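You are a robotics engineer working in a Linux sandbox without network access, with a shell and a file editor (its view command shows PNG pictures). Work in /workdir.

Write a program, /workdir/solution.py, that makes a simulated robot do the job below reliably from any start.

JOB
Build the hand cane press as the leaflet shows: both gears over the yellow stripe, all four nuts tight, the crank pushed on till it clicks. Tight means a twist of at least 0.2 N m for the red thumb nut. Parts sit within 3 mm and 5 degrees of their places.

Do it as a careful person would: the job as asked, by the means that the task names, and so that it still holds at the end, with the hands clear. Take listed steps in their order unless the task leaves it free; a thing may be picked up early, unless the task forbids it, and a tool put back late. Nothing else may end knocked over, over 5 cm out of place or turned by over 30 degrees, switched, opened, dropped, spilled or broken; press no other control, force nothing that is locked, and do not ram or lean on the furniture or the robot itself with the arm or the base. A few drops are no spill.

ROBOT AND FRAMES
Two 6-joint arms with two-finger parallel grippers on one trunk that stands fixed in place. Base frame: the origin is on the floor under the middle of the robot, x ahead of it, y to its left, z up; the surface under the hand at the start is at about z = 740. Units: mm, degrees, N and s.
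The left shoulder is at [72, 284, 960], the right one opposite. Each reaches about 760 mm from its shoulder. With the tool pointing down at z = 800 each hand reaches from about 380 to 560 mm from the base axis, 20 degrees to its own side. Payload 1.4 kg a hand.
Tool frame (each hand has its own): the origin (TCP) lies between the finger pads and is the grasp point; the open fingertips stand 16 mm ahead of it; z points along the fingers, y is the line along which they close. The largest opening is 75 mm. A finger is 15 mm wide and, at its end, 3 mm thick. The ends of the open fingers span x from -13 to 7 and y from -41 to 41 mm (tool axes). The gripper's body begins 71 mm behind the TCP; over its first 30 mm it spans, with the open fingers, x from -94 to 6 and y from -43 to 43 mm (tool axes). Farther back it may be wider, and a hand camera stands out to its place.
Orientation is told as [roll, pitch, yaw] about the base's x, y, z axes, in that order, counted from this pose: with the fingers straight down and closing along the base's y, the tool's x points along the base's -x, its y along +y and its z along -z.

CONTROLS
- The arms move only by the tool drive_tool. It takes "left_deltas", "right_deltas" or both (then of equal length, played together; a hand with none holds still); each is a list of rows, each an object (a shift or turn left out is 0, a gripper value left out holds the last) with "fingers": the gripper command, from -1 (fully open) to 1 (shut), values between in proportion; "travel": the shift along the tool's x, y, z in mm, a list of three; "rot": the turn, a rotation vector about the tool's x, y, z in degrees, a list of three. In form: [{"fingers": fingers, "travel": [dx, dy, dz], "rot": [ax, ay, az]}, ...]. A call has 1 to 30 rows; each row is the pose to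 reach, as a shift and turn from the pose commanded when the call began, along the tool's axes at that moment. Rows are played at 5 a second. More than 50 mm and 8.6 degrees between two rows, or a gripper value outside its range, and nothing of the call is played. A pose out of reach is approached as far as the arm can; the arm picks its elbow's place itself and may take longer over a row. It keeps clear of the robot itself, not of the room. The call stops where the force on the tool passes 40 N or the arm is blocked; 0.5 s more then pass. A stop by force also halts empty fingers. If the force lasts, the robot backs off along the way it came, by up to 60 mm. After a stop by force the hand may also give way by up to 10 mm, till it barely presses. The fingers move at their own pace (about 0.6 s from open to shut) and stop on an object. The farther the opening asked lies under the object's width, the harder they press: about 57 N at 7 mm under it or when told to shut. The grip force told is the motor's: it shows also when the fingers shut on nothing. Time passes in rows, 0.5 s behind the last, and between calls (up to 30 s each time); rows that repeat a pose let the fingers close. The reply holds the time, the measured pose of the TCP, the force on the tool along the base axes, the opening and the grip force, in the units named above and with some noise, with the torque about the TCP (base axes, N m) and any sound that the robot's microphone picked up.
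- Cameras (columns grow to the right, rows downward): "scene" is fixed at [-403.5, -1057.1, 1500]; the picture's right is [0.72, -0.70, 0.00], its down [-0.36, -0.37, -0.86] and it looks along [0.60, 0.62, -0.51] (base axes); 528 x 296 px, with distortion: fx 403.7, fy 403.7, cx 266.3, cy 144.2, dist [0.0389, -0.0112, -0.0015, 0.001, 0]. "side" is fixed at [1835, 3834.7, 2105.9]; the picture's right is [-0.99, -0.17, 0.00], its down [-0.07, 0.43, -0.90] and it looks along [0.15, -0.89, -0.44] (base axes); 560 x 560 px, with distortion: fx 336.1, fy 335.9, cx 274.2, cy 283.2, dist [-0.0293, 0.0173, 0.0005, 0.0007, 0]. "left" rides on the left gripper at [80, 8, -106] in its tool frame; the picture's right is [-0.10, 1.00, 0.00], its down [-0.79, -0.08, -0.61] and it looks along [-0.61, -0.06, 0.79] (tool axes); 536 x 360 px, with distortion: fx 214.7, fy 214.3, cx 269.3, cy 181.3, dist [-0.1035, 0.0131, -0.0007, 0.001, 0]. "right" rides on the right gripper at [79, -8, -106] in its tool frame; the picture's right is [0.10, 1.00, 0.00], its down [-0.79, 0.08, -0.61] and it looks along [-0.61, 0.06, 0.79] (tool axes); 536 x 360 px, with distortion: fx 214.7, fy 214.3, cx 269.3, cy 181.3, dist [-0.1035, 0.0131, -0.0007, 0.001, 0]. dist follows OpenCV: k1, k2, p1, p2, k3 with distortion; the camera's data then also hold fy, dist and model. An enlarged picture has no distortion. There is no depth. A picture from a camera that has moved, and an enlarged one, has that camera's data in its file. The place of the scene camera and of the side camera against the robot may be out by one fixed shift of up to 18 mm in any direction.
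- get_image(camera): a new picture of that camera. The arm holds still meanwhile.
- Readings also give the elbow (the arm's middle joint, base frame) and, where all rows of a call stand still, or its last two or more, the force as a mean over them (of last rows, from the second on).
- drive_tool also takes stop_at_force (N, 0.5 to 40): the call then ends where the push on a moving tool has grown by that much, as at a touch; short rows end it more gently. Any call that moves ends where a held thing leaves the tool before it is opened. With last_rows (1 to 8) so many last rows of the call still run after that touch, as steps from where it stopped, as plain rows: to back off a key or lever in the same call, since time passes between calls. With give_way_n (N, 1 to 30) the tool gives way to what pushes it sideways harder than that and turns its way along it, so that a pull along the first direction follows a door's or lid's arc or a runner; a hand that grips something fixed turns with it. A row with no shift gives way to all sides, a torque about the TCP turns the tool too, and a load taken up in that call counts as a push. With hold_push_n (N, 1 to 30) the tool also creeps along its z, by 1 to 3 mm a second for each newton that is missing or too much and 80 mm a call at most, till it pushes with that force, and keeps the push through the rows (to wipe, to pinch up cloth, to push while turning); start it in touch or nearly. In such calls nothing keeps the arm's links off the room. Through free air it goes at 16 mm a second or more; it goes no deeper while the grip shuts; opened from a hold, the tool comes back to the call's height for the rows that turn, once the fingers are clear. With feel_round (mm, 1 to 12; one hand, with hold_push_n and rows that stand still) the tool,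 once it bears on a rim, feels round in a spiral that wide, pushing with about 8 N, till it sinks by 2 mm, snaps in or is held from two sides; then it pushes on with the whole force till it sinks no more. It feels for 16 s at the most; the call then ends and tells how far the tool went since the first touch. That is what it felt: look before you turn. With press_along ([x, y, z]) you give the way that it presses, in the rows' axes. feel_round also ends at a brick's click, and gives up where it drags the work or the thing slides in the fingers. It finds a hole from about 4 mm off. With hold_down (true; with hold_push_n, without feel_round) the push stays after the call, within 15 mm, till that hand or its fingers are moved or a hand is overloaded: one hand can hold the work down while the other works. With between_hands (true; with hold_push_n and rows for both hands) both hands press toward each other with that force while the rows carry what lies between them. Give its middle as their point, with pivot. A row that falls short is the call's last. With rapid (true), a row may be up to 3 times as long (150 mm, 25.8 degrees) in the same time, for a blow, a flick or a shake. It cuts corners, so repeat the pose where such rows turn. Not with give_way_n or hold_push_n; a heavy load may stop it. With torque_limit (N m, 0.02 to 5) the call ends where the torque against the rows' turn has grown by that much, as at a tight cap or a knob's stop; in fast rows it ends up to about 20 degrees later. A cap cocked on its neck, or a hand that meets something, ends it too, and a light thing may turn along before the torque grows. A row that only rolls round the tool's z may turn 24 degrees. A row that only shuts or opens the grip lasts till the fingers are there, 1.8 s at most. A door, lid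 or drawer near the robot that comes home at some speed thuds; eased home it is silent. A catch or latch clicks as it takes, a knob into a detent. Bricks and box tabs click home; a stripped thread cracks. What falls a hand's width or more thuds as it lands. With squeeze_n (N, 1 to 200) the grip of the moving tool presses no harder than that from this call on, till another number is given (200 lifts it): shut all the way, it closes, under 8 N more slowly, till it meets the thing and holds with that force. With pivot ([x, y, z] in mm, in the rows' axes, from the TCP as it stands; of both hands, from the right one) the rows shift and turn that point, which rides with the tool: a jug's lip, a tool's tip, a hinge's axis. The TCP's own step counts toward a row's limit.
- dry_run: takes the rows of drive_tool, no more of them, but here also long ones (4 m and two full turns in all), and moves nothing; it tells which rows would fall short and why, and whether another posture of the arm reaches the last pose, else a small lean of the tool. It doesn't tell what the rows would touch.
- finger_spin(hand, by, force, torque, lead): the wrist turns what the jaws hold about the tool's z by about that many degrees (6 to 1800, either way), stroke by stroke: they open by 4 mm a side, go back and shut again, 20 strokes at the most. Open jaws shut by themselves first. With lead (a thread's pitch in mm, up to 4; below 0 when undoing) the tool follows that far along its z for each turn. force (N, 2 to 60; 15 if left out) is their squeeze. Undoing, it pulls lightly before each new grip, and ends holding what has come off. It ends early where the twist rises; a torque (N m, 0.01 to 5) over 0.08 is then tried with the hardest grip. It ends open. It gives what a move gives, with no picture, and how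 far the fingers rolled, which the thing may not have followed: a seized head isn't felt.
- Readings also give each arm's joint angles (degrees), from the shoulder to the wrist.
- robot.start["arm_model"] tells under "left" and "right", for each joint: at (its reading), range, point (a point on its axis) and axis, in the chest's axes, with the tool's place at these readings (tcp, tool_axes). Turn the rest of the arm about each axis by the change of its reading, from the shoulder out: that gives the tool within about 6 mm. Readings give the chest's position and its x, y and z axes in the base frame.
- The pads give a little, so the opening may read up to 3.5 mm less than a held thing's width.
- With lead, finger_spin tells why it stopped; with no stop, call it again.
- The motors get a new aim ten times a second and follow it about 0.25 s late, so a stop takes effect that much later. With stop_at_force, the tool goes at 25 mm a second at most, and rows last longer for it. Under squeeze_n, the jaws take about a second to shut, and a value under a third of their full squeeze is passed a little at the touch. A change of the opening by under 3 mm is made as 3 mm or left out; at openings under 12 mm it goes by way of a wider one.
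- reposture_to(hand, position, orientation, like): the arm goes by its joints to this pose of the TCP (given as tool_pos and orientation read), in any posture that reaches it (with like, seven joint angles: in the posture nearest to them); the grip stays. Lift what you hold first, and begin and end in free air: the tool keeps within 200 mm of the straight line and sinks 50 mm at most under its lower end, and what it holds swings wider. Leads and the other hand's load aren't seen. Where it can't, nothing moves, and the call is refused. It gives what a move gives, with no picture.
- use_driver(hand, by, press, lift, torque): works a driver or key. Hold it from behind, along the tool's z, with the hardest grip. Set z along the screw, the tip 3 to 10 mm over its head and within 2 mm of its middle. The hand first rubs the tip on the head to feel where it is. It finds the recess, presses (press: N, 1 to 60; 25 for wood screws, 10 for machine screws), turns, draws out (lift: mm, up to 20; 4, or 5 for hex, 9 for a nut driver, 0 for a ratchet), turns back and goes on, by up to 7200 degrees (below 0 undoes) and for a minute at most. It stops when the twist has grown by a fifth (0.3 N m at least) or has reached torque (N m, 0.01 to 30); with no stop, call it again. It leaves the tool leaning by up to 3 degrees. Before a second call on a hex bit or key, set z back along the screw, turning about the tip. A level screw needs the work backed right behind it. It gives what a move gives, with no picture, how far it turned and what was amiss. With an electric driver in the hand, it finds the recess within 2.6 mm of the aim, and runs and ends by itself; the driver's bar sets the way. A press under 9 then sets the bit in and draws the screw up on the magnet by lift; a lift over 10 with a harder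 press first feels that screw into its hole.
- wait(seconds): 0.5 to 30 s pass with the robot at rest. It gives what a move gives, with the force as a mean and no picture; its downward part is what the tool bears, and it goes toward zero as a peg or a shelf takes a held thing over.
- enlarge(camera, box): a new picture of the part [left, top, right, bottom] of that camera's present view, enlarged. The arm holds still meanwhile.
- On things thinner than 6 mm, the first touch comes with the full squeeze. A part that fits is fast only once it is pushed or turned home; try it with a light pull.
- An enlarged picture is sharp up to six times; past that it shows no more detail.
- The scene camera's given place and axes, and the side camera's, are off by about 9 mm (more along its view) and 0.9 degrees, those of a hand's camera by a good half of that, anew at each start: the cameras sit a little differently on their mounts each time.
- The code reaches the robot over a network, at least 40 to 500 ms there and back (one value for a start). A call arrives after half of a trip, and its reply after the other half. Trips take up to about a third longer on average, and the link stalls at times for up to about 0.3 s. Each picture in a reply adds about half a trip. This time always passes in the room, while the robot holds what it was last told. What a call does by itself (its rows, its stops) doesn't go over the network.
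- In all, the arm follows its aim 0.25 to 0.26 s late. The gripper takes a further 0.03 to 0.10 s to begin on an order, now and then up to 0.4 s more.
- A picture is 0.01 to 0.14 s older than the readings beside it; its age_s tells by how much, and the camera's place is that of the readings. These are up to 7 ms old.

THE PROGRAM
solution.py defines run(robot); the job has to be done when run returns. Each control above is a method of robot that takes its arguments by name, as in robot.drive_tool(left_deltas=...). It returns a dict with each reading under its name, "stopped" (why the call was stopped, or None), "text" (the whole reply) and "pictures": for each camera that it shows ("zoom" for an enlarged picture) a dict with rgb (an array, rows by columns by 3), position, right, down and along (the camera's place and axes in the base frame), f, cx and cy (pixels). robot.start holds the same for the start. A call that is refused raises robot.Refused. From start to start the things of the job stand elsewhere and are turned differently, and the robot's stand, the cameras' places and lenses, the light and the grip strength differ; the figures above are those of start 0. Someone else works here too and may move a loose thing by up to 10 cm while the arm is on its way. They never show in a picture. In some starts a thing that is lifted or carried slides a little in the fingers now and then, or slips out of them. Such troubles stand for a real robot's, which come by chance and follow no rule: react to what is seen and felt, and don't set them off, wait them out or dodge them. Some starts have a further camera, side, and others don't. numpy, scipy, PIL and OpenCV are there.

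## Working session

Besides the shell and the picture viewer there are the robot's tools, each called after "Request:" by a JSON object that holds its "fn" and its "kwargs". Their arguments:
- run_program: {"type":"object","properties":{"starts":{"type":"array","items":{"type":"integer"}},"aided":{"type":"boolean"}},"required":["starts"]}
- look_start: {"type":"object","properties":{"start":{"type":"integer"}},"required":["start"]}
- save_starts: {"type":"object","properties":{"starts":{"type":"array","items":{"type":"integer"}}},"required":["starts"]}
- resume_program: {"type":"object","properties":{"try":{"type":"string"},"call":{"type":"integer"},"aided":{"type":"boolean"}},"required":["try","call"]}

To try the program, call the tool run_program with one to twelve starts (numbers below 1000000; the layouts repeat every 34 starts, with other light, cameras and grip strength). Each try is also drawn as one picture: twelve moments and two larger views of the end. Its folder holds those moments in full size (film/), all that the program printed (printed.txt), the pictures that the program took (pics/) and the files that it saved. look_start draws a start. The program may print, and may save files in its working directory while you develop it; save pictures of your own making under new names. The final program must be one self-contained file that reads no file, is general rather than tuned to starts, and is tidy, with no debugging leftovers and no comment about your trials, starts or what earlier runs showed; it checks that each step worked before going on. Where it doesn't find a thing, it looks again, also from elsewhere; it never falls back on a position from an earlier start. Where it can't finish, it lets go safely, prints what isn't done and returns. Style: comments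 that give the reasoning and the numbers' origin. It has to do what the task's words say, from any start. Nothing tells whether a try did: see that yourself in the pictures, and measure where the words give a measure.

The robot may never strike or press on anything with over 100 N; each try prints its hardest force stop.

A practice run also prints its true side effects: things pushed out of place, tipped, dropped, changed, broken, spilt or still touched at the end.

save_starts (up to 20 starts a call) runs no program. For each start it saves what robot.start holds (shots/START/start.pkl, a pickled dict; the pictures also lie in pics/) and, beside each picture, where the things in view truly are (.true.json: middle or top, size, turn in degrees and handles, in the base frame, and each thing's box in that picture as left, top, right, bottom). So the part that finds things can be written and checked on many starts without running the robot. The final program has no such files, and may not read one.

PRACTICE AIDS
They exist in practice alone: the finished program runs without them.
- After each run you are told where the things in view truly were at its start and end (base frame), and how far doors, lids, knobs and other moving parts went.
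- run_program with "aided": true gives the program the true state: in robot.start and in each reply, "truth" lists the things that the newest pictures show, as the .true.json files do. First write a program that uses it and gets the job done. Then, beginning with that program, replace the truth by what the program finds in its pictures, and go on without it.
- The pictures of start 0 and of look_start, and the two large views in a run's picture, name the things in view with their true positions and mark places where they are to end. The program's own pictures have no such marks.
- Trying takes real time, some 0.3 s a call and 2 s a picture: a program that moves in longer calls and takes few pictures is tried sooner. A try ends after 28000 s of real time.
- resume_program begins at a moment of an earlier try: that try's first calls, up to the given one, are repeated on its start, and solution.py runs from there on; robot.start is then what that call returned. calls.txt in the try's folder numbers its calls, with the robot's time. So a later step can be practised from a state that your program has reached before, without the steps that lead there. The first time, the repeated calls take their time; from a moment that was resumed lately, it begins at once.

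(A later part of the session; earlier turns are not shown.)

```bash
cd /workdir; cat src/90_bench.py src/92_handle.py
```

```text
# ----------------------------------------------------------------------------
# Getting about, and getting to know the bench
# ----------------------------------------------------------------------------
class Unfinished(Exception):
    """A step could not be done."""


def folded(side, yaw):
    """A posture with the hand drawn in, high above the table; yaw counts outward."""
    return np.array([yaw * side, -8, 92, 78, 0, 0.0])


def seek_frame(picture, point):
    """The best (pose, score) for the press frame, turned any way, along the line of sight to a point."""
    poses = np.array([pose(picture.eye + k * (point - picture.eye) - 50 * UP, rot('z', a))
                      for a in range(-180, 180, 6) for k in np.geomspace(0.75, 1.33, 9)])
    fits = [fit(picture, FRAME, T, springs(30, 6), (24, 16, 10, 6), 'green', most=200)
            for T in guesses(picture, FRAME, 'green', poses, 0.5, 10, 0.04)]
    T = max(fits, key=lambda found: found[1])[0]
    return max([fit(picture, FRAME, T @ twin, springs(30, 6), (10, 6, 4), 'green')[:2] for twin in HALF_TURN],
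               key=lambda found: found[1])


class Bench:
    """Both hands, and what they have seen."""
    FRAME_MET = 0.55      # share of the frame's edges that a true fit meets

    def __init__(self, robot):
        self.robot, self.hands = robot, {side: Hand(robot, name) for name, side in SIDES.items()}
        self.world = None
        self.stands, self.sightings = [], []      # where the frame has stood; (hand, readings, stand, frame in the camera)

    # -- getting about -------------------------------------------------------
    def travel(self, hand, q, opening=None):
        """To posture q, over the lowest arch that is clear; the other hand gets out of the way first."""
        other = self.hands[-hand.side]
        if np.abs(other.q - folded(other.side, 20)).max() > 6:
            self.arch(other, folded(other.side, 20))
        return self.arch(hand, q, opening)

    def arch(self, hand, q, opening=None):
        start, world, best = hand.q, self.world, (-np.inf, None)
        level = max(wrist_point(start)[1], wrist_point(q)[1])
        load = None if hand.part is None else apply(hand.held, hand.part.kind.shape.skin[::4])
        for height in [-np.inf, level] + [h for h in (130, 180, 230, 280, 330, 380) if h > level + 20]:
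            corners = [start, raised(start, height), raised((start + q) / 2, height), raised(q, height), q]
            path = np.vstack([np.linspace(a, b, int(np.abs(b - a).max() / 2.5) + 2)[1:] for a, b in zip(corners, corners[1:])])
            tools = forward(hand.side, path)
            if world is None or world.ground is None:
                spare = min(height - 200, 0)      # with the wrist this high the hand clears the press
            else:
                # The arm trails its aim and cuts corners, so away from the ends it needs more room.
                way = np.cumsum(norm(np.diff(np.vstack([hand.tool[:3, 3], tools[:, :3, 3]]), axis=0)))
                wanted = np.minimum(0.25 * np.minimum(way, way[-1] - way) - 3, 22)
                spare = (world.clearance(hand.side, tools, max(hand.opening, opening or 0), world.solids(hand.part), load, 16)
                         - wanted).min()
            if spare > best[0] + 1:
                best = (spare, corners[1:])
            if spare >= 0:
                break
        corners = [c for c, last in zip(best[1], [start] + best[1]) if np.abs(c - last).max() > 0.1] or [q]
        return hand.play(corners[:-1] + [q + DEADBAND * np.sign(q - ([start] + corners)[-2])], opening)

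    def viewpoint(self, hand, point, distance, heading, dip, roll=0, off=16):
        """The posture nearest to looking at a point from so far along this heading and dip, or None.

        The point then shows off degrees from the tool's z, where the fingers don't hide it.
        """
        a, e, d = [v.ravel() for v in np.meshgrid(np.arange(-100, 101, 10), np.arange(15, 86, 5),
                                                  distance * np.array([0.8, 1, 1.2, 1.45, 1.75]))]
        aim = rot('z', a) @ rot('y', e)
        tools = np.tile(np.eye(4), (len(a), 1, 1))
        tools[:, :3, :3] = aim @ rot('x', roll) @ rot('y', off - 90) @ TOOL_DOWN
        tools[:, :3, 3] = point - d[:, None] * aim[..., 0] - tools[:, :3, :3] @ hand.mount[:3, 3]
        q = joints(hand.side, tools)
        ends = np.array([(0, 45, 16), (0, -45, 16), *box((0, -94), (-65, 65), [-58]), (95, 0, -106), (-44, 0, -200)])
        ends = ends @ tools[:, :3, :3].transpose(0, 2, 1) + tools[:, None, :3, 3]
        local, bench = apply(inv(self.world.press), ends), apply(inv(self.stands[0]), ends)
        over_press = (np.abs(local[..., 0]) < 170) & (np.abs(local[..., 1]) < 150)
        # High over the loose parts and higher over the press; short of the leaflet, the trunk and the other arm.
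        free = ((ends[..., 2] > TABLE_Z + np.where(over_press, 235, 140)) & (bench[..., 1] < 40) & (ends[..., 0] > 170)).all(1)
        free &= (slack(q) > 8) & (tools[:, 1, 3] * hand.side > -120)
        cost = np.where(free, ((a - heading) / 25) ** 2 + ((e - dip) / 10) ** 2 + (np.log(d / distance) / 0.15) ** 2, np.inf)
        return q[cost.argmin()] if free.any() else None

    # -- the frame as a gauge for the arms -------------------------------------
    def sight_frame(self, hand, picture, T, score):
        """Notes a sighting; then fits the arms' joint offsets and the frame's stands to all sightings."""
        if score < self.FRAME_MET:
            return False
        if not self.stands:
            self.stands.append(T)
        self.sightings.append((hand.side, hand.read_q, len(self.stands) - 1, inv(picture.camera) @ T))

        def unpack(p):
            return {1: p[:6], -1: p[6:12]}, [pose((x, y, TABLE_Z), rot('z', a)) for x, y, a in p[12:].reshape(-1, 3)]

        def misfit(p):
            offsets, stands = unpack(p)
            # A sighting is good to about 1.5 mm and 0.3 degrees; the offsets are some 2 degrees.
            return np.concatenate([gap(stands[k], forward(side, q + offsets[side] + sag(q)) @ self.hands[side].mount @ C)
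                                   / np.repeat((1.5, 0.3), 3) for side, q, k, C in self.sightings] + [p[:12] / 2])

        start = np.concatenate([self.hands[1].offsets, self.hands[-1].offsets] +
                               [(*S[:2, 3], np.degrees(np.arctan2(S[1, 0], S[0, 0]))) for S in self.stands])
        offsets, self.stands = unpack(least_squares(misfit, start, loss='soft_l1', f_scale=2).x)
        for side, offset in offsets.items():
            self.hands[side].offsets = offset
        self.world = self.world or World(None, None)
        self.world.press = self.stands[-1]
        return True

    def view_frame(self, hand, turned, dip, roll):
        """Sights the frame from the front, turned by so many degrees toward the hand's own side."""
        press = self.world.press
        middle, front = apply(press, 70 * UP), np.degrees(np.arctan2(press[1, 1], press[0, 1]))
        q = self.viewpoint(hand, middle, 300, front - turned * hand.side, dip, roll, 22)
        if q is None or not self.travel(hand, q, WIDEST):
            return False
        picture = hand.look(apply(press, FRAME.probes), 25)
        T = guesses(picture, FRAME, 'green', press[None], 0.4, 1, 0.04)[0]
        T, score, _ = fit(picture, FRAME, T, springs(30, 6), (24, 16, 10, 6, 4), 'green')
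        return self.sight_frame(hand, picture, T, score) or self.sight_frame(hand, picture, *seek_frame(picture, middle))

    def get_bearings(self):
        hands = list(self.hands.values())
        for hand in hands:
            hand.resync()
        drive_both(hands, [[folded(hand.side, -15)] for hand in hands], (WIDEST, WIDEST))
        for hand in hands:
            hand.find_mount()
        for yaw, hand in itertools.product((-15, -40, 10), hands):
            if self.stands:
                break
            self.travel(hand, folded(hand.side, yaw))
            picture = hand.look()
            stats, middles = cv2.connectedComponentsWithStats((picture.colour('green') > 0.5).astype(np.uint8))[2:]
            points = picture.on_level(middles[1:], TABLE_Z + 50)
            areas = stats[1:, 4] * (norm(points[:, :2]) < 950) * (points[:, 0] > 150)      # within the arms' reach
            for k in np.argsort(-areas)[:2]:
                if areas[k] > 100 and not self.stands:
                    close = hand.look(points[k], 160)
                    self.sight_frame(hand, close, *seek_frame(close, points[k]))
        if not self.stands:
            raise Unfinished('the press frame was not found')
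        for hand in hands[::-1]:
            # Views that differ in every joint, so that each offset shows.
            seen = [self.view_frame(hand, *view) for view in ((0, 30, 0), (20, 50, 60), (35, 55, -60), (70, 35, 0), (20, 65, 0))]
            if not any(seen):
                raise Unfinished(f'the {hand.name} camera could not make out the press frame')

    # -- the loose parts -------------------------------------------------------
    def overview(self, hand, point, turned=0, distance=310, margin=160):
        """A picture of the table round a point, or None if the hand can't get a view of it."""
        toward = point - shoulder(hand.side)
        q = self.viewpoint(hand, point, distance, np.degrees(np.arctan2(toward[1], toward[0])) + turned, 65, 0, 14)
        return hand.look(point, margin) if q is not None and self.travel(hand, q, WIDEST) else None

    def balance(self, hand, picture):
        """Sets a camera's gains by the table top in front of the frame."""
        points = apply(self.stands[0], box(range(-60, 61, 10), range(-200, -94, 10), [0]))
        points = points[picture.shows(points)]
        if len(points) > 20:
            shade = np.median(sample(picture.rgb, picture.project(points)[0][None])[0], axis=0)
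            # A saturated channel tells nothing; green is the last to get there but blue.
            hand.gains[:] = TABLE_RGB / shade if shade.max() < 240 else TABLE_RGB[1] / shade[1]

    def tour(self, turned=0, distance=310):
        pictures = []
        for side, hand in self.hands.items():
            for x, y in ((50, -170), (200, -160), (360, -160), (360, 10), (200, 10)):
                picture = self.overview(hand, apply(self.stands[0], (-side * x, y, BOARD)), turned * side, distance)
                if picture is not None:
                    pictures.append(picture)
                    if x < 100 and len(self.stands) == 1:
                        self.balance(hand, picture)
        return pictures

    def note_parts(self, pictures):
        """Adds to the world the missing parts that the pictures show."""
        world = self.world
        known = [Part(p.kind, world.press @ p.pose if p.fitted else p.pose) for p in world.parts]
        found = find_parts(pictures, world.ground, world.press, known)
        for part in found:
            if part.kind in (SHORT, LONG):
                world.fixtures.append((CRADLES, part.pose))
            else:
                part.pose = shift(z=-world.hovering(part.kind, part.pose)) @ part.pose
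        world.parts += found
        return found

    def survey(self):
        pictures = self.tour()
        self.world.ground = Ground(pictures, self.stands[0])
        self.note_parts(pictures)
        if len(self.world.parts) < sum(kind.count for kind in KINDS):
            self.note_parts(self.tour(25, 260))


# ----------------------------------------------------------------------------
# Taking parts up and putting them down
# ----------------------------------------------------------------------------
class Handler(Bench):
    def relocate(self, picture, part, thorough):
        """Corrects a loose part's pose by a picture; False if it isn't there."""
        kind, screens = part.kind, [(shape, T, 1.0) for shape, T in self.world.solids(part) if shape is not CRADLES]
        # From another posture the arm's errors shift things by up to 15 mm.
        T = guesses(picture, kind.shape, kind.colour, part.pose[None], 15 / kind.shape.radius, 1, 0.06)[0]
        T = refine(picture, kind, T, springs((10, 10, 4), 6), 4, screens)
        score, share = likeness(picture, kind, T, screens)
        if thorough and score < kind.sure + 0.05 and kind not in (SHORT, LONG):
            rival, other = recognise(picture, kind, picture.project(part.middle)[0], screens)
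            if rival > score + 0.02:
                score, T = rival, other
        if score < kind.sure - 0.17 or share < 0.3:
            return False
        part.pose = T
        return True

    def inspect(self, hand, part):
        """A close look at a part and its neighbours. If the part has gone, it is struck off."""
        world = self.world
        near = [p for p in world.parts if p is not part and not p.fitted and p.kind not in (SHORT, LONG)
                and norm(p.middle - part.middle) < 45 + p.kind.shape.radius + min(part.kind.shape.radius, 30)]
        if near:
            picture = hand.look(np.vstack([apply(p.pose, p.kind.shape.probes) for p in near]), 15)
            for other in near:
                self.relocate(picture, other, False)
        if self.relocate(hand.look(apply(part.pose, part.kind.shape.probes), 18), part, True):
            return True
        world.parts.remove(part)
        self.search(part.middle)
        return False

    def search(self, point):
        """Looks for missing parts round a point, first with the hand that is nearer."""
        side = 1 if point[1] > 0 else -1
        for hand, turned in ((self.hands[side], 0), (self.hands[side], 30 * side), (self.hands[-side], 0)):
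            picture = self.overview(hand, point, turned, margin=170)
            if picture is not None and self.note_parts([picture]):
                return True
        return False

    def take(self, part, side, onward):
        """Picks a part up. onward: what each grip, on each twin, will cost later. Returns the grip and twin."""
        hand, kind, world = self.hands[side], part.kind, self.world
        later = onward.min(1) + kind.grip_costs
        for looks in range(4):
            tools = part.pose @ kind.grips
            costs = world.table_costs(side, kind, part.pose, world.solids(part), later < np.inf) + later[:, None]
            if looks:
                costs += (3 - np.einsum('ijkl,kl->ij', tools[..., :3, :3], hand.tool[:3, :3])) * 4      # rather stay as it is
            if costs.min() == np.inf:
                return None
            i, j = np.unravel_index(costs.argmin(), costs.shape)
            tool, step = tools[i, j], gap(hand.tool, lifted(tools[i, j], HOVER))
            if looks and norm(step[:3]) < 25 and norm(step[3:]) < 20 or looks == 3:
                break
            if not self.travel(hand, joints(side, lifted(tool, HOVER)), WIDEST) or not self.inspect(hand, part):
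                return None
        # The fingers go down halfway between the part and its neighbours.
        openings = np.minimum(kind.widths[i] + 2 * PLAY + np.arange(0, 15, 2), WIDEST)
        clear = world.clearance(side, np.tile(tool, (len(openings), 1, 1)), openings, world.solids(part))
        opening = openings[np.minimum(clear + 1.5, (openings - kind.widths[i]) / 2).argmax()]
        hand.glide(lifted(tool, HOVER), opening=opening)
        down = hand.glide(tool, 10) and hand.settle(tool, 2.5, 2) < 4
        if down:
            hand.grip(0)
        if not down or not -5 < hand.opening - kind.widths[i] < 4.5:
            hand.grip(opening)
            hand.glide(lifted(hand.tool, HOVER), 10)
            return None
        j = onward[i].argmin()
        hand.part, hand.width, hand.weight = part, hand.opening, kind.weight
        hand.held = inv(hand.tool) @ part.pose @ kind.twins[costs[i].argmin()] @ inv(kind.twins[j])
        hand.held = hand.squared(hand.held, inv(kind.grips[i, j]))
        hand.glide(shift(z=HOVER) @ hand.tool, 12)
        return (i, j) if self.check_hold(hand) else None

    def check_hold(self, hand, press=None):
        """Looks how the part lies in the fingers. If it has left them, looks where it went."""
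        part = hand.part
        kind, T = part.kind, hand.tool @ hand.held
        if hand.opening > hand.width - 2.5:
            picture = hand.look(apply(T, kind.shape.probes), 8)
            tool = hand.tool
            T = tool @ hand.held
            # The pads fix it across them; along them it may slide and swing.
            stiffness = springs((3, 0.7, 3), (1.5, 6, 1.5), tool[:3, :3])
            screens = [(shape, S, 1.0) for shape, S in self.world.solids(part, press=press) if shape is not CRADLES]
            for mm in (3, 8):
                found = refine(picture, kind, T, stiffness, mm, screens)
                if likeness(picture, kind, found, screens)[0] > kind.sure - 0.2:
                    hand.held = inv(tool) @ found
                    break
            return True
        hand.part, hand.weight = None, 0.0
        self.world.parts.remove(part)
        self.search(np.r_[T[:2, 3], TABLE_Z + BOARD])
        return False

    def let_go(self, hand, play=PLAY):
        hand.grip(min(hand.width + 2 + 2 * play, WIDEST))
        hand.part, hand.weight = None, 0.0

    def put_down(self, hand, T):
        """Sets the held part on the table at pose T."""
        part = hand.part
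        if not (self.travel(hand, joints(hand.side, shift(z=HOVER) @ T @ inv(hand.held))) and self.check_hold(hand)):
            return
        tool = T @ inv(hand.held)
        hand.glide(shift(z=3) @ tool, 10)
        hand.weight = 0.0
        hand.glide(shift(z=-3) @ tool)      # a little too low, so that it surely rests
        part.pose = hand.tool @ hand.held
        self.let_go(hand)
        hand.glide(lifted(tool, HOVER), 12)

    def move(self, part, ends, keep_out=()):
        """Carries a part to a spot from which it is better taken; False if there is no way to."""
        world = self.world
        starts = {side: world.table_costs(side, part.kind, part.pose, world.solids(part)) for side in self.hands}
        stop = world.stopover(part, starts, ends, keep_out)
        if stop is None:
            return False
        _, side, T, there = stop
        if self.take(part, side, there):
            self.put_down(self.hands[side], T)
        return True

    # -- drawing the frame near --------------------------------------------------
    def draw_near(self, places):
        """Slides the frame along the lane between the boards, to where both hands can reach into it."""
        world, bench = self.world, self.world.press
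        ways = np.arange(0, 181, 5)
        middles = apply(bench, ways[:, None] * -Y_AXIS)
        way = ways[(middles[:, 0] > 427) & (world.ground.within(world.ground.table, middles) > 70)].max(initial=0)
        if way < 15:
            return
        goal, lane = bench @ shift(y=-way), Shape([box((-108, 108), (-88 - way, 0), (0, 50))], pitch=40)
        for _ in range(10):
            blocking = [p for p in world.parts if lane.distance(apply(inv(bench) @ p.pose, p.kind.shape.corners)).min() < 0]
            if not any(self.move(p, {side: world.place_costs(side, places[p.kind], goal)[0] for side in self.hands},
                                 [(lane, bench), (FRAME, goal)]) for p in blocking):
                break
        for splay in (12, 18, 15):
            if norm(gap(world.press, goal)[:3]) < 15:
                break
            self.drag(goal, splay)
            self.stands.append(world.press)
            seen = [self.view_frame(hand, *view) for hand in self.hands.values() for view in ((20, 50, 0), (60, 45, 0))]
            if not any(seen):
                raise Unfinished('the press frame was lost from sight')

    def drag(self, goal, splay):
        """Each hand pinches a pier, the low pillar at the front of a cheek, and they draw the frame to the goal.

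        The hands point inward by splay degrees, or they would be too close to each other.
        """
        world, start, hands = self.world, self.world.press, list(self.hands.values())
        grips, stands = [], np.array([start, *line(start, goal, 30, 5)])
        for hand in hands:
            across = rot('z', -hand.side * splay) @ X_AXIS
            options = np.array([T for T, _, _ in pinches((-hand.side * CHEEK_X, -60, 62), across, -UP, 15, range(20, 71, 5), [0])])
            tools = stands[:, None] @ options
            costs = strain(joints(hand.side, tools)).max(0) + tightness(world.clearance(hand.side, tools[0], 42, world.solids()))
            if costs.min() == np.inf:
                return
            grips.append(options[costs.argmin()])
        arrived = []
        for hand, grip in zip(hands, grips):
            self.arch(hand, joints(hand.side, start @ grip @ shift(z=-60)), 50)
            picture = hand.look(apply(start, FRAME.probes))
            seen = fit(picture, FRAME, start, springs(6, 1), (16, 10, 6, 4), 'green')[0]
            arrived.append(hand.glide(seen @ grip, 12, 42) and norm(gap(hand.tool, seen @ grip)[:3]) < 5)
        if all(arrived):
            for hand in hands:
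                hand.grip(0)
            self.pull(hands, goal)
        drive_both(hands, [[hand.q] * 3 for hand in hands], (44, 44))
        drive_both(hands, [hand.led(hand.straight(hand.tool, shift(z=30) @ hand.tool @ shift(z=-50), 15)) for hand in hands])

    def pull(self, hands, goal):
        aim = self.world.press
        grips = [inv(aim) @ hand.tool for hand in hands]
        pinched, leads = np.array([grip[:3, 3] for grip in grips]), np.zeros((2, 3))
        for _ in range(int(norm(gap(aim, goal)[:3]) / 12) + 10):
            # The arms give some 25 mm before the frame slides, so each aim leads by what its hand has lagged.
            # Across the lane they share one lead, so that they don't work against each other.
            lags = apply(inv(aim), [hand.tool[:3, 3] for hand in hands]) - pinched
            lags[:, 0], lags[:, 2] = lags[:, 0].mean(), 0
            if np.allclose(aim, goal) and norm(lags).max() < 4 or norm(leads).max() > 55:
                break
            leads, aim = leads - 0.6 * lags, line(aim, goal, 12, 2)[0]
            if not drive_both(hands, [[joints(hand.side, aim @ shift(*lead) @ grip)] for hand, grip, lead in zip(hands, grips, leads)]):
                break
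        # The arms must stop pulling before the fingers open, or they would spring away.
        drive_both(hands, [[hand.q] * 2 for hand in hands])
        tools = np.array([hand.tool[:3, 3] for hand in hands])
        across, before = tools[1] - tools[0], pinched[1] - pinched[0]
        R = rot('z', np.degrees(np.arctan2(across[1], across[0]) - np.arctan2(before[1], before[0])))
        self.world.press = pose(np.r_[(tools.mean(0) - R @ pinched.mean(0))[:2], TABLE_Z], R)
```

```bash
cd /workdir; cat src/95_job.py exp/spy.py exp/r1.py exp/r2.py exp/r3.py tools/build.sh tools/ov.py; cat tools/dev.py; ls runs
```

```text
# ----------------------------------------------------------------------------
# Building the press
# ----------------------------------------------------------------------------
class Builder(Handler):
    def __init__(self, robot):
        super().__init__(robot)
        self.steps = leaflet()

    def prepare(self):
        self.draw_near({place.kind: place for step in self.steps for place in step})

    def fetch(self, place):
        """Gets a part into a hand, in a grip that suits the place. Returns the hand and where it must let go."""
        world, kind = self.world, place.kind
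        ends, drops = [dict(zip(self.hands, a)) for a in zip(*[world.place_costs(side, place, world.press) for side in self.hands])]
        if min(cost.min() for cost in ends.values()) == np.inf:
            raise Unfinished(f'neither hand can reach the place of the {kind.name}')
        for _ in range(10):
            loose = [p for p in world.parts if p.kind is kind and not p.fitted]
            if not loose:
                if not self.note_parts(self.tour()) and not self.note_parts(self.tour(25, 260)):
                    break
                continue
            starts = {(p, side): world.table_costs(side, kind, p.pose, world.solids(p)).min(1) + kind.grip_costs
                      for p in loose for side in self.hands}
            direct = {key: (cost + ends[key[1]].min(1)).min() for key, cost in starts.items()}
            part, side = min(direct, key=direct.get)
            if direct[part, side] < np.inf:
                grip = self.take(part, side, ends[side])
                if grip:
                    return self.hands[side], drops[side][grip]
            elif not any(self.move(p, ends) for p in sorted(loose, key=lambda p: min(starts[p, side].min() for side in ends))):
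                break
        raise Unfinished(f'no {kind.name} could be taken up')

    def sight(self, hand, press):
        """Where the frame is seen from here, which is all that counts; and how the part lies in the hand."""
        world = self.world
        screens = [(p.kind.shape, press @ p.pose, 1.0) for p in world.parts if p.fitted]
        if hand.part:
            screens.append((hand.part.kind.shape, hand.tool @ hand.held, 1.5))
        picture = hand.look(apply(press, FRAME.corners), 5)
        T, score, _ = fit(picture, FRAME, press, springs(5, 0.8), (14, 9, 6, 4, 3), 'green', screens, most=700)
        return T if score > 0.4 else press

    def line_up(self, hand, place, offset, press):
        for _ in range(4):
            press = self.sight(hand, press)
            if not self.check_hold(hand, press):
                return None
            tool = press @ shift(*offset) @ place.pose @ inv(hand.held)
            step = gap(hand.tool, tool)
            if norm(step[:3]) > 3 or norm(step[3:]) > 2:
                hand.glide(tool, 10)
            hand.nestle(tool, 0.5, 4)
            if norm(step[:3]) < 3 and norm(step[3:]) < 2:
                break
        return press

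    def insert(self, hand, place, drop):
        press = self.world.press
        for k, offset in enumerate(place.way):
            tool = press @ shift(*offset) @ place.pose @ inv(hand.held)
            hand.glide(tool, 8) if k else self.travel(hand, joints(hand.side, tool))
            if k in place.stations:
                press = self.line_up(hand, place, offset, press)
                if press is None:
                    return False
        tool = press @ shift(z=drop) @ place.pose @ inv(hand.held)
        hand.glide(tool, 5)
        self.sight(hand, press)
        self.check_hold(hand, press)
        part = hand.part
        self.let_go(hand, 3)
        part.fitted, part.pose, place.part = True, place.pose, part
        hand.glide(lifted(tool, 20), 6)
        hand.glide(press @ shift(*place.way[0]) @ place.pose @ inv(hand.held), 15)
        self.sight(hand, press)
        return True

    def fit_part(self, place):
        hand, drop = self.fetch(place)
        return self.insert(hand, place, drop)


# ---- development wrapper: logs, overlays, checkpoints ----
import pickle,time,os,functools,traceback,builtins
np.set_printoptions(precision=1,suppress=True,linewidth=200)
LOGF=open('log.txt','w'); os.makedirs('ov',exist_ok=True); os.makedirs('ck',exist_ok=True)
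STATE=dict(calls=0,depth=0,pic=None,t=0.)
def log(*a):
    LOGF.write(f"{STATE['calls']:4d} {'  '*STATE['depth']}"+' '.join(f'{x:.2f}' if isinstance(x,(float,np.floating)) else str(x) for x in a)+'\n'); LOGF.flush()
SHAPES={k.name:k.shape for k in KINDS+[LONG]}; SHAPES.update(frame=FRAME,cradles=CRADLES,f0=FINGER_SHAPES[0],f1=FINGER_SHAPES[1],body=BODY_SHAPE)
NAMED={**{'S'+n:s for n,s in SHAPES.items()},**{'K'+k.name:k for k in KINDS+[LONG]}}
class Spy:
    def __init__(s,r): s.r=r; s.start=r.start
    def __getattr__(s,n):
        f=getattr(s.r,n)
        if n=='Refused': return f
        def g(**k):
            r=f(**k); STATE['calls']+=1; STATE['t']=r.get('time',STATE['t']); STATE['reply']=r
            if r.get('truth'): STATE['truth']=r['truth']
            t=r['text']; extra=[l for l in t.split('\n') if l.strip() and not l.startswith(('left_','right_','time','chest')) and 'joints allow' not in l]
            if n!='enlarge' and (r['stopped'] or extra): log('!!',n,r['stopped'],' | '.join(extra)[:400])
            return r
        return g
def flush_pic():
    p=STATE['pic']
    if p is None: return
    im=(255*np.clip(p.rgb/255,0,1)**0.8).astype(np.uint8); im=cv2.resize(im,None,fx=2,fy=2,interpolation=cv2.INTER_CUBIC)
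    for (S,_),(T,scr) in p.fits.items():
        k,_=S.seen_edges(apply(inv(T),p.eye)); X=apply(T,S.points[k]); X=X[p.shows(X,scr)]
        for a,b in (p.project(X)[0]*2+.5).round().astype(int): cv2.circle(im,(int(a),int(b)),1,(255,0,255) if S is FRAME else (0,255,255),-1)
    cv2.imwrite(f'ov/{p.n:04d}.jpg',im[::-1,::-1,::-1],[1,88]); STATE['pic']=None
_look,_fit,_like=Hand.look,fit,likeness
def look_(s,*a,**k):
    flush_pic(); p=_look(s,*a,**k); p.n=STATE['calls']; p.fits={}; STATE['pic']=p
    d=dict(STATE['reply']['pictures']['zoom']); d['rgb']=cv2.imencode('.png',d['rgb'])[1]
    pickle.dump(dict(pic=d,camera=p.camera,tool=s.tool,opening=s.opening,gains=s.gains.copy(),side=s.side,held=s.held if s.part else None,kind=s.part.kind.name if s.part else None,
        press=JOB[0].world.press if JOB and JOB[0].world else None,where=STATE.get('where')),open(f'ov/{p.n:04d}.pkl','wb'))
    return p
Hand.look=look_
def fit(picture,shape,T,stiffness,reaches,colour=None,screens=(),belief=None,most=400):
    r=_fit(picture,shape,T,stiffness,reaches,colour,screens,belief,most)
    if not STATE.get('quiet') and hasattr(picture,'fits'):
        picture.fits[(shape,tuple(np.round(T[:3,3]/40)))]=(r[0],screens)
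        log('fit',[n for n,s in SHAPES.items() if s is shape],r[1],r[2].count,gap(T,r[0]))
    return r
def likeness(picture,kind,T,screens=()):
    r=_like(picture,kind,T,screens)
    if not STATE.get('quiet'): log('likeness',kind.name,*r)
    return r
def quiet(name):
    f=globals()[name]
    def g(*a,**k):
        q=STATE.get('quiet'); STATE['quiet']=True
        try: r=f(*a,**k)
        finally: STATE['quiet']=q
        if not q and name=='recognise':
            log('recognise',a[1].name,r[0])
            if r[1] is not None: a[0].fits[(a[1].shape,'r')]=(r[1],())
        if name=='find_parts':
            for p in r:
                log('found',p.kind.name,p.middle,'up',p.pose[2,:3])
                for pic in a[0]: pic.fits[(p.kind.shape,id(p))]=(p.pose,())
            for pic in a[0]: STATE['pic']=pic; flush_pic()
        return r
    globals()[name]=g
for n in ('recognise','find_parts','seek_frame'): quiet(n)
def brief(x):
    if isinstance(x,Hand): return x.name
    if isinstance(x,Part): return f'{x.kind.name}@{x.middle}'
    if isinstance(x,Place): return f'{x.kind.name}>{x.pose[:3,3]}'
    if isinstance(x,np.ndarray): return f'T{x[:3,3]}' if x.shape==(4,4) else str(x) if x.size<8 else '.'
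    if isinstance(x,(tuple,list)) and len(x)<5: return '('+','.join(brief(y) for y in x)+')'
    if isinstance(x,(float,np.floating)): return f'{x:.2f}'
    return str(x) if isinstance(x,(int,bool,str,np.integer,np.bool_,type(None))) else '.'
def trace(cls,name):
    f=getattr(cls,name)
    def g(s,*a,**k):
        log(name,*[brief(x) for x in a]); STATE['depth']+=1; w=STATE.get('where'); STATE['where']=name
        try: r=f(s,*a,**k)
        finally: STATE['depth']-=1; STATE['where']=w
        log(name,'->',brief(r)); return r
    setattr(cls,name,g)
def aimed(name):
    f=getattr(Hand,name)
    def g(s,T,*a,**k):
        r=f(s,T,*a,**k); log(s.name,name,T[:3,3],'miss',gap(T,s.tool),'F',s.reading('contact_force'),'open',s.opening); return r
    setattr(Hand,name,g)
for n in ('glide','settle'): aimed(n)
_grip=Hand.grip
def grip_(s,o,**k):
    T=s.tool; _grip(s,o,**k); log(s.name,'grip',o,'->',s.opening,s.reading('finger_force'),'moved',gap(T,s.tool))
Hand.grip=grip_
_both=drive_both
def drive_both(hands,aims,*a,**k):
    r=_both(hands,aims,*a,**k); log('both',*[f"{h.tool[:3,3]} lag{gap(forward(h.side,q[-1]),h.tool)} F{h.reading('contact_force')}" for h,q in zip(hands,aims)]); return r
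_arch=Bench.arch
def arch_(s,h,q,*a):
    r=_arch(s,h,q,*a); log(h.name,'arch',q,'miss',gap(forward(h.side,q),h.tool),'dq',(h.q-q).round(2).tolist()); return r
Bench.arch=arch_
for c in (Bench,Handler,Builder):
    for n,f in list(vars(c).items()):
        if callable(f) and not isinstance(f,staticmethod) and n not in('__init__','arch','travel','viewpoint','sight_frame','balance','relocate'): trace(c,n)
JOB=[]; TRACE=[]
_take=Hand.take
def take_(s,reply,command):
    _take(s,reply,command); TRACE.append(dict(call=STATE['calls'],side=s.side,q=s.read_q,aim=joints(s.side,s.command),F=s.reading('contact_force'),M=s.reading('ft_torque'),part=s.part.kind.name if s.part else None,where=STATE.get('where'),tag=STATE.get('tag'),true=s.q,bias=s.bias.copy(),held=s.held))
Hand.take=take_
class P(pickle.Pickler):
    def persistent_id(s,o):
        if isinstance(o,Spy): return 'robot'
        if isinstance(o,(Shape,Kind)):
            for n,v in NAMED.items():
                if v is o: return n
        if isinstance(o,type) and o.__name__ in('Hand','Part','World','Ground','Place','Builder'): return 'C'+o.__name__
def checkpoint(job,tag,**extra):
    flush_pic(); P(open(f'ck/{tag}.pkl','wb')).dump((STATE['calls'],job,extra)); log('CHECKPOINT',tag,'call',STATE['calls'],'t',STATE['t'],'cpu',time.process_time())
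def restore(robot,path):
    class U(pickle.Unpickler):
        def persistent_load(s,n): return robot if n=='robot' else globals()[n[1:]] if n[0]=='C' else NAMED[n]
    STATE['calls'],job,extra=U(open(path,'rb')).load()
    fresh=leaflet()
    for a,b in zip(fresh,job.steps):
        for x,y in zip(a,b): x.part=y.part
    for h in job.hands.values():
        for k,v in dict(bias=np.zeros(6),weight=0.).items(): h.__dict__.setdefault(k,v)
        h.__dict__.pop('droop',None)
    job.steps=fresh; JOB[:]=[job]
    return job
def guarded(f):
    def run(robot):
        try: f(Spy(robot))
        except Exception: log(traceback.format_exc()); builtins.print(traceback.format_exc()[-600:])
        flush_pic(); pickle.dump(TRACE,open('trace.pkl','wb'))
    return run
@guarded
def run(robot):
    job=Builder(robot); JOB[:]=[job]
    job.get_bearings(); job.survey(); checkpoint(job,'survey')
    job.prepare(); checkpoint(job,'near')
@guarded
def run(robot):
    job=restore(robot,'/workdir/runs/015_start2/ck/near.pkl')
    for n,step in enumerate(job.steps[:4]):
        for m,place in enumerate(step):
            job.fit_part(place); checkpoint(job,f's{n}{m}')
PAT=dict(A=FADING,B=(2,-1.8,1.6,-1.4,1.2,-1,.8,-.6,0),C=[*(np.linspace(2.6,.6,16)*np.tile((1,-1),8)),0],D=[*np.repeat(np.linspace(2,.6,8)*np.tile((1,-1),4),2),0],E=[*(np.linspace(4,.8,10)*np.tile((1,-1),5)),0])
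def friction(job,hand,T,pats):
    q0=joints(hand.side,T); job.travel(hand,q0); rng=np.random.default_rng(0)
    for n in pats:
        E=[];Q=[]
        for k in range(6):
            G=shift(*rng.normal(0,1.5,3))@T; q=joints(hand.side,G); STATE['tag']=(n,q)
            hand.play([q+k*SHAKE for k in PAT[n]]); E.append(gap(G,hand.tool)[:3]); Q.append(hand.q-q)
        log('PAT',n,'mean',np.mean(E,0),'sd',np.std(E,0).round(2).tolist(),'q',np.mean(Q,0).round(2).tolist(),np.std(Q,0).round(2).tolist())
    STATE['tag']=None
@guarded
def run(robot):
    job=restore(robot,'/workdir/runs/015_start2/ck/near.pkl'); w=job.world
    place=job.steps[2][1]; T=w.press@shift(z=200)@place.pose
    hand=job.hands[1]; friction(job,hand,pose(T[:3,3],rot('z',-10)@rot('y',-35)@TOOL_DOWN),'ABCDE')
    part=[p for p in w.parts if p.kind is SHORT][0]; place=job.steps[3][0]
    for k in range(3):
        if job.take(part,1,w.place_costs(1,place,w.press)[0]): break
    friction(job,hand,shift(z=30)@hand.tool,'AC')
    friction(job,hand,w.press@shift(z=160)@place.pose@inv(hand.held),'ACD')
#!/bin/bash
# usage: build.sh UPTO extra.py
cd /workdir; : > solution.py
for f in src/*.py; do n=$(basename $f); [[ ${n:0:2} > $1 ]] || cat $f >> solution.py; done
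shift; for f in "$@"; do cat $f >> solution.py; done
python3 -m py_compile solution.py
import sys,glob; sys.path.insert(0,'/workdir/tools')
from dev import *
r=sys.argv[1]; fs=sorted(glob.glob(f'/workdir/runs/{r}/ov/*.jpg')); n=lambda f:int(f[-8:-4]); sel=[]
for a in sys.argv[2:]:
    if '-' in a: lo,hi=map(int,a.split('-')); sel+=[f for f in fs if lo<=n(f)<=hi]
    else: sel+=[f for f in fs if n(f)==int(a)]
nx=1 if len(sel)==1 else 2 if len(sel)<=4 else 3 if len(sel)<=9 else 4; w={1:1072,2:800,3:600,4:480}[nx]
mont([cv2.imread(f)[...,::-1] for f in sel],nx,w=w,h=w*2//3,flip=False,labels=[n(f) for f in sel])
import sys,pickle,glob,time,os
os.environ['OPENBLAS_NUM_THREADS']='1'
sys.path.insert(0,'/workdir/tools')
from mont import mont
import numpy as np, cv2
np.set_printoptions(precision=2,suppress=True,linewidth=200)
def load_src(upto='99',g=None):
    g={} if g is None else g
    for f in sorted(glob.glob('/workdir/src/*.py')):
        if f.split('/')[-1][:2]<=upto: exec(compile(open(f).read(),f,'exec'),g)
    def overlay(pic,S,T,im=None,col=(255,0,255),screens=(),gamma=0.8):
        if im is None: im=(255*np.clip(pic.rgb/255,0,1)**gamma).astype(np.uint8)
        k,_=S.seen_edges(g['apply'](g['inv'](T),pic.eye)); X=g['apply'](T,S.points[k]); X=X[pic.shows(X,screens)]
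        for a,b in pic.project(X)[0].round().astype(int): cv2.circle(im,(int(a),int(b)),0,col)
        return im
    g['overlay']=overlay
    return g
def data(run):
    D=pickle.load(open(f'/workdir/runs/{run}/data.pkl','rb'))
    if os.path.exists(f'/workdir/runs/{run}/cal.pkl'): D.update(pickle.load(open(f'/workdir/runs/{run}/cal.pkl','rb')))
    for s in D['log']:
        if s['pic']['rgb'].ndim<3: s['pic']['rgb']=cv2.imdecode(s['pic']['rgb'],1)
    return D
def mont(ims,nx,path='/workdir/view/a.png',w=400,h=280,flip=True,labels=None):
    out=[]
    for k,i in enumerate(ims):
        i=i[::-1,::-1] if flip else i
        if i.ndim==2: i=np.dstack([i]*3)
        s=min(w/i.shape[1],h/i.shape[0]); j=cv2.resize(np.ascontiguousarray(i[:,:,::-1]),None,fx=s,fy=s,interpolation=cv2.INTER_AREA if s<1 else cv2.INTER_CUBIC)[:h,:w]
        c=np.zeros((h,w,3),np.uint8); c[:j.shape[0],:j.shape[1]]=j
        cv2.putText(c,str(labels[k] if labels else k),(4,14),0,0.45,(0,255,255),1); out.append(c)
    while len(out)%nx: out.append(out[0]*0)
    cv2.imwrite(path,np.vstack([np.hstack(out[j:j+nx]) for j in range(0,len(out),nx)]))
def shapefit(g,build,P,free,views,iters=3,reaches=(4,3),prior=2.0,pitch=2.0,plain=None,colour=None,minsc=0.45,most=600):
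    # views: [pic,T,stiffness,belief,screens]
    for it in range(iters):
        S=g['Shape'](*build(P),pitch=pitch)
        if plain: S.plain=plain(S.points)
        dC=[]
        for n in free:
            pc,mk=build({**P,n:P[n]+1e-3}); dC.append((np.vstack(list(pc)+[m for m,_ in mk])-S.corners)/1e-3)
        dC=np.array(dC); A=np.eye(len(free))/prior**2; b=np.zeros(len(free)); sc=[]
        for v in views:
            T,s,e=g['fit'](v[0],S,v[1],v[2],reaches,colour,v[4],v[3],most); sc.append(s)
            if s<minsc: continue
            step=g['gap'](v[1]*0+T,T); v[1]=T
            e=g['Edges'](v[0],S,T,reaches[-1],colour,v[4],most); pull=g['gap'](T,v[3]); e.solve([1.3,1.0],v[2],pull); k=e.index
            dX=(dC[:,S.ends[k,0]]*(1-S.part[k])+dC[:,S.ends[k,1]]*S.part[k])@T[:3,:3].T
            Jp=(dX*e.J[:,:3]).sum(2).T; w=e.trust; Hi=np.linalg.inv(e.information+v[2]); B=(Jp.T*w)@e.J
            A+=(Jp.T*w)@Jp-B@Hi@B.T; b+=(Jp.T*w)@e.aim-B@Hi@((e.J.T*w)@e.aim+v[2]@pull)
        d=np.linalg.solve(A,b)
        for n,x in zip(free,d): P[n]=P[n]+1.3*x
    sd=np.sqrt(np.diag(np.linalg.inv(A)))
    print(' '.join(f'{n}={P[n]:.2f}' for n,s in zip(free,sd)),'| score',np.mean(sc).round(3),len(sc))
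    return S
RUNS=sorted(r.split('/')[-2] for r in glob.glob('/workdir/runs/01[3-6]_*/data.pkl'))
def truth_of(run):
    from truth import load
    return load(int(run.split('start')[1])%34)
def picture(g,D,s):
    H=D['hands'][s['h']]; tool=g['forward'](g['SIDES'][s['h']],s['q']+H['offsets']+g['sag'](s['q'])); half=s['opening']/2
    p=g['Picture'](s['pic'],tool@H['mount'],[(g['FINGER_SHAPES'][0],tool@g['shift'](y=half),1.),(g['FINGER_SHAPES'][1],tool@g['shift'](y=-half),1.),(g['BODY_SHAPE'],tool,3.)],H.get('gains',np.ones(3)))
    return p
def gains(g,D):
    for h,H in D['hands'].items():
        s=[s for s in D['log'] if s['h']==h and s['tag']=='survey'][0]; p=picture(g,D,s)
        P=g['apply'](D['F'],g['box'](np.arange(-60,61,10),np.arange(-200,-94,10),[0])); P=P[p.shows(P)]
        m=np.median(g['sample'](p.rgb,p.project(P)[0][None])[0],0)
        H['gains']=g['TABLE_RGB']/m if m.max()<240 else np.full(3,g['TABLE_RGB'][1]/m[1])
    return D
def shot(g,run,n):
    d=pickle.load(open(f'/workdir/runs/{run}/ov/{n:04d}.pkl','rb')); d['pic']['rgb']=cv2.imdecode(d['pic']['rgb'],1); tool=d['tool']; half=d['opening']/2
    p=g['Picture'](d['pic'],d['camera'],[(g['FINGER_SHAPES'][0],tool@g['shift'](y=half),1.),(g['FINGER_SHAPES'][1],tool@g['shift'](y=-half),1.),(g['BODY_SHAPE'],tool,3.)],d['gains'])
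    p.d=d
    return p
002_start1
004_start1
005_start1
006_start1
007_start1
007_start6
008_start1
008_start11
009_start1
009_start11
010_start1
010_start16
011_start1
012_start1
013_start0
013_start1
014_start10
014_start12
014_start17
014_start2
014_start20
014_start21
014_start22
014_start25
014_start3
014_start4
014_start5
014_start9
015_start2
015_start5
016_start2
017_start2
018_start2
```

```bash
cd /workdir; ls view start0 start0/pics; ls runs/016_start2 runs/016_start2/film; cat runs/016_start2/printed.txt | tail -30; tail -3 runs/016_start2/calls.txt
```

```text
start0:
pics

start0/pics:
000_left.json
000_left.png
000_right.json
000_right.png
000_scene.json
000_scene.png
000_side.json
000_side.png

view:
a.png
m0.png
m1.png
runs/016_start2:
calls.txt
ck
film
film.png
log.txt
ov
pics
printed.txt
solution.py

runs/016_start2/film:
00_0s.png
01_28s.png
02_56s.png
03_98s.png
04_126s.png
05_158s.png
06_211s.png
07_261s.png
08_326s.png
09_403s.png
10_498s.png
11_590s.png
457 587.2 s drive_tool
458 590.0 s drive_tool
459 590.2 s enlarge
```

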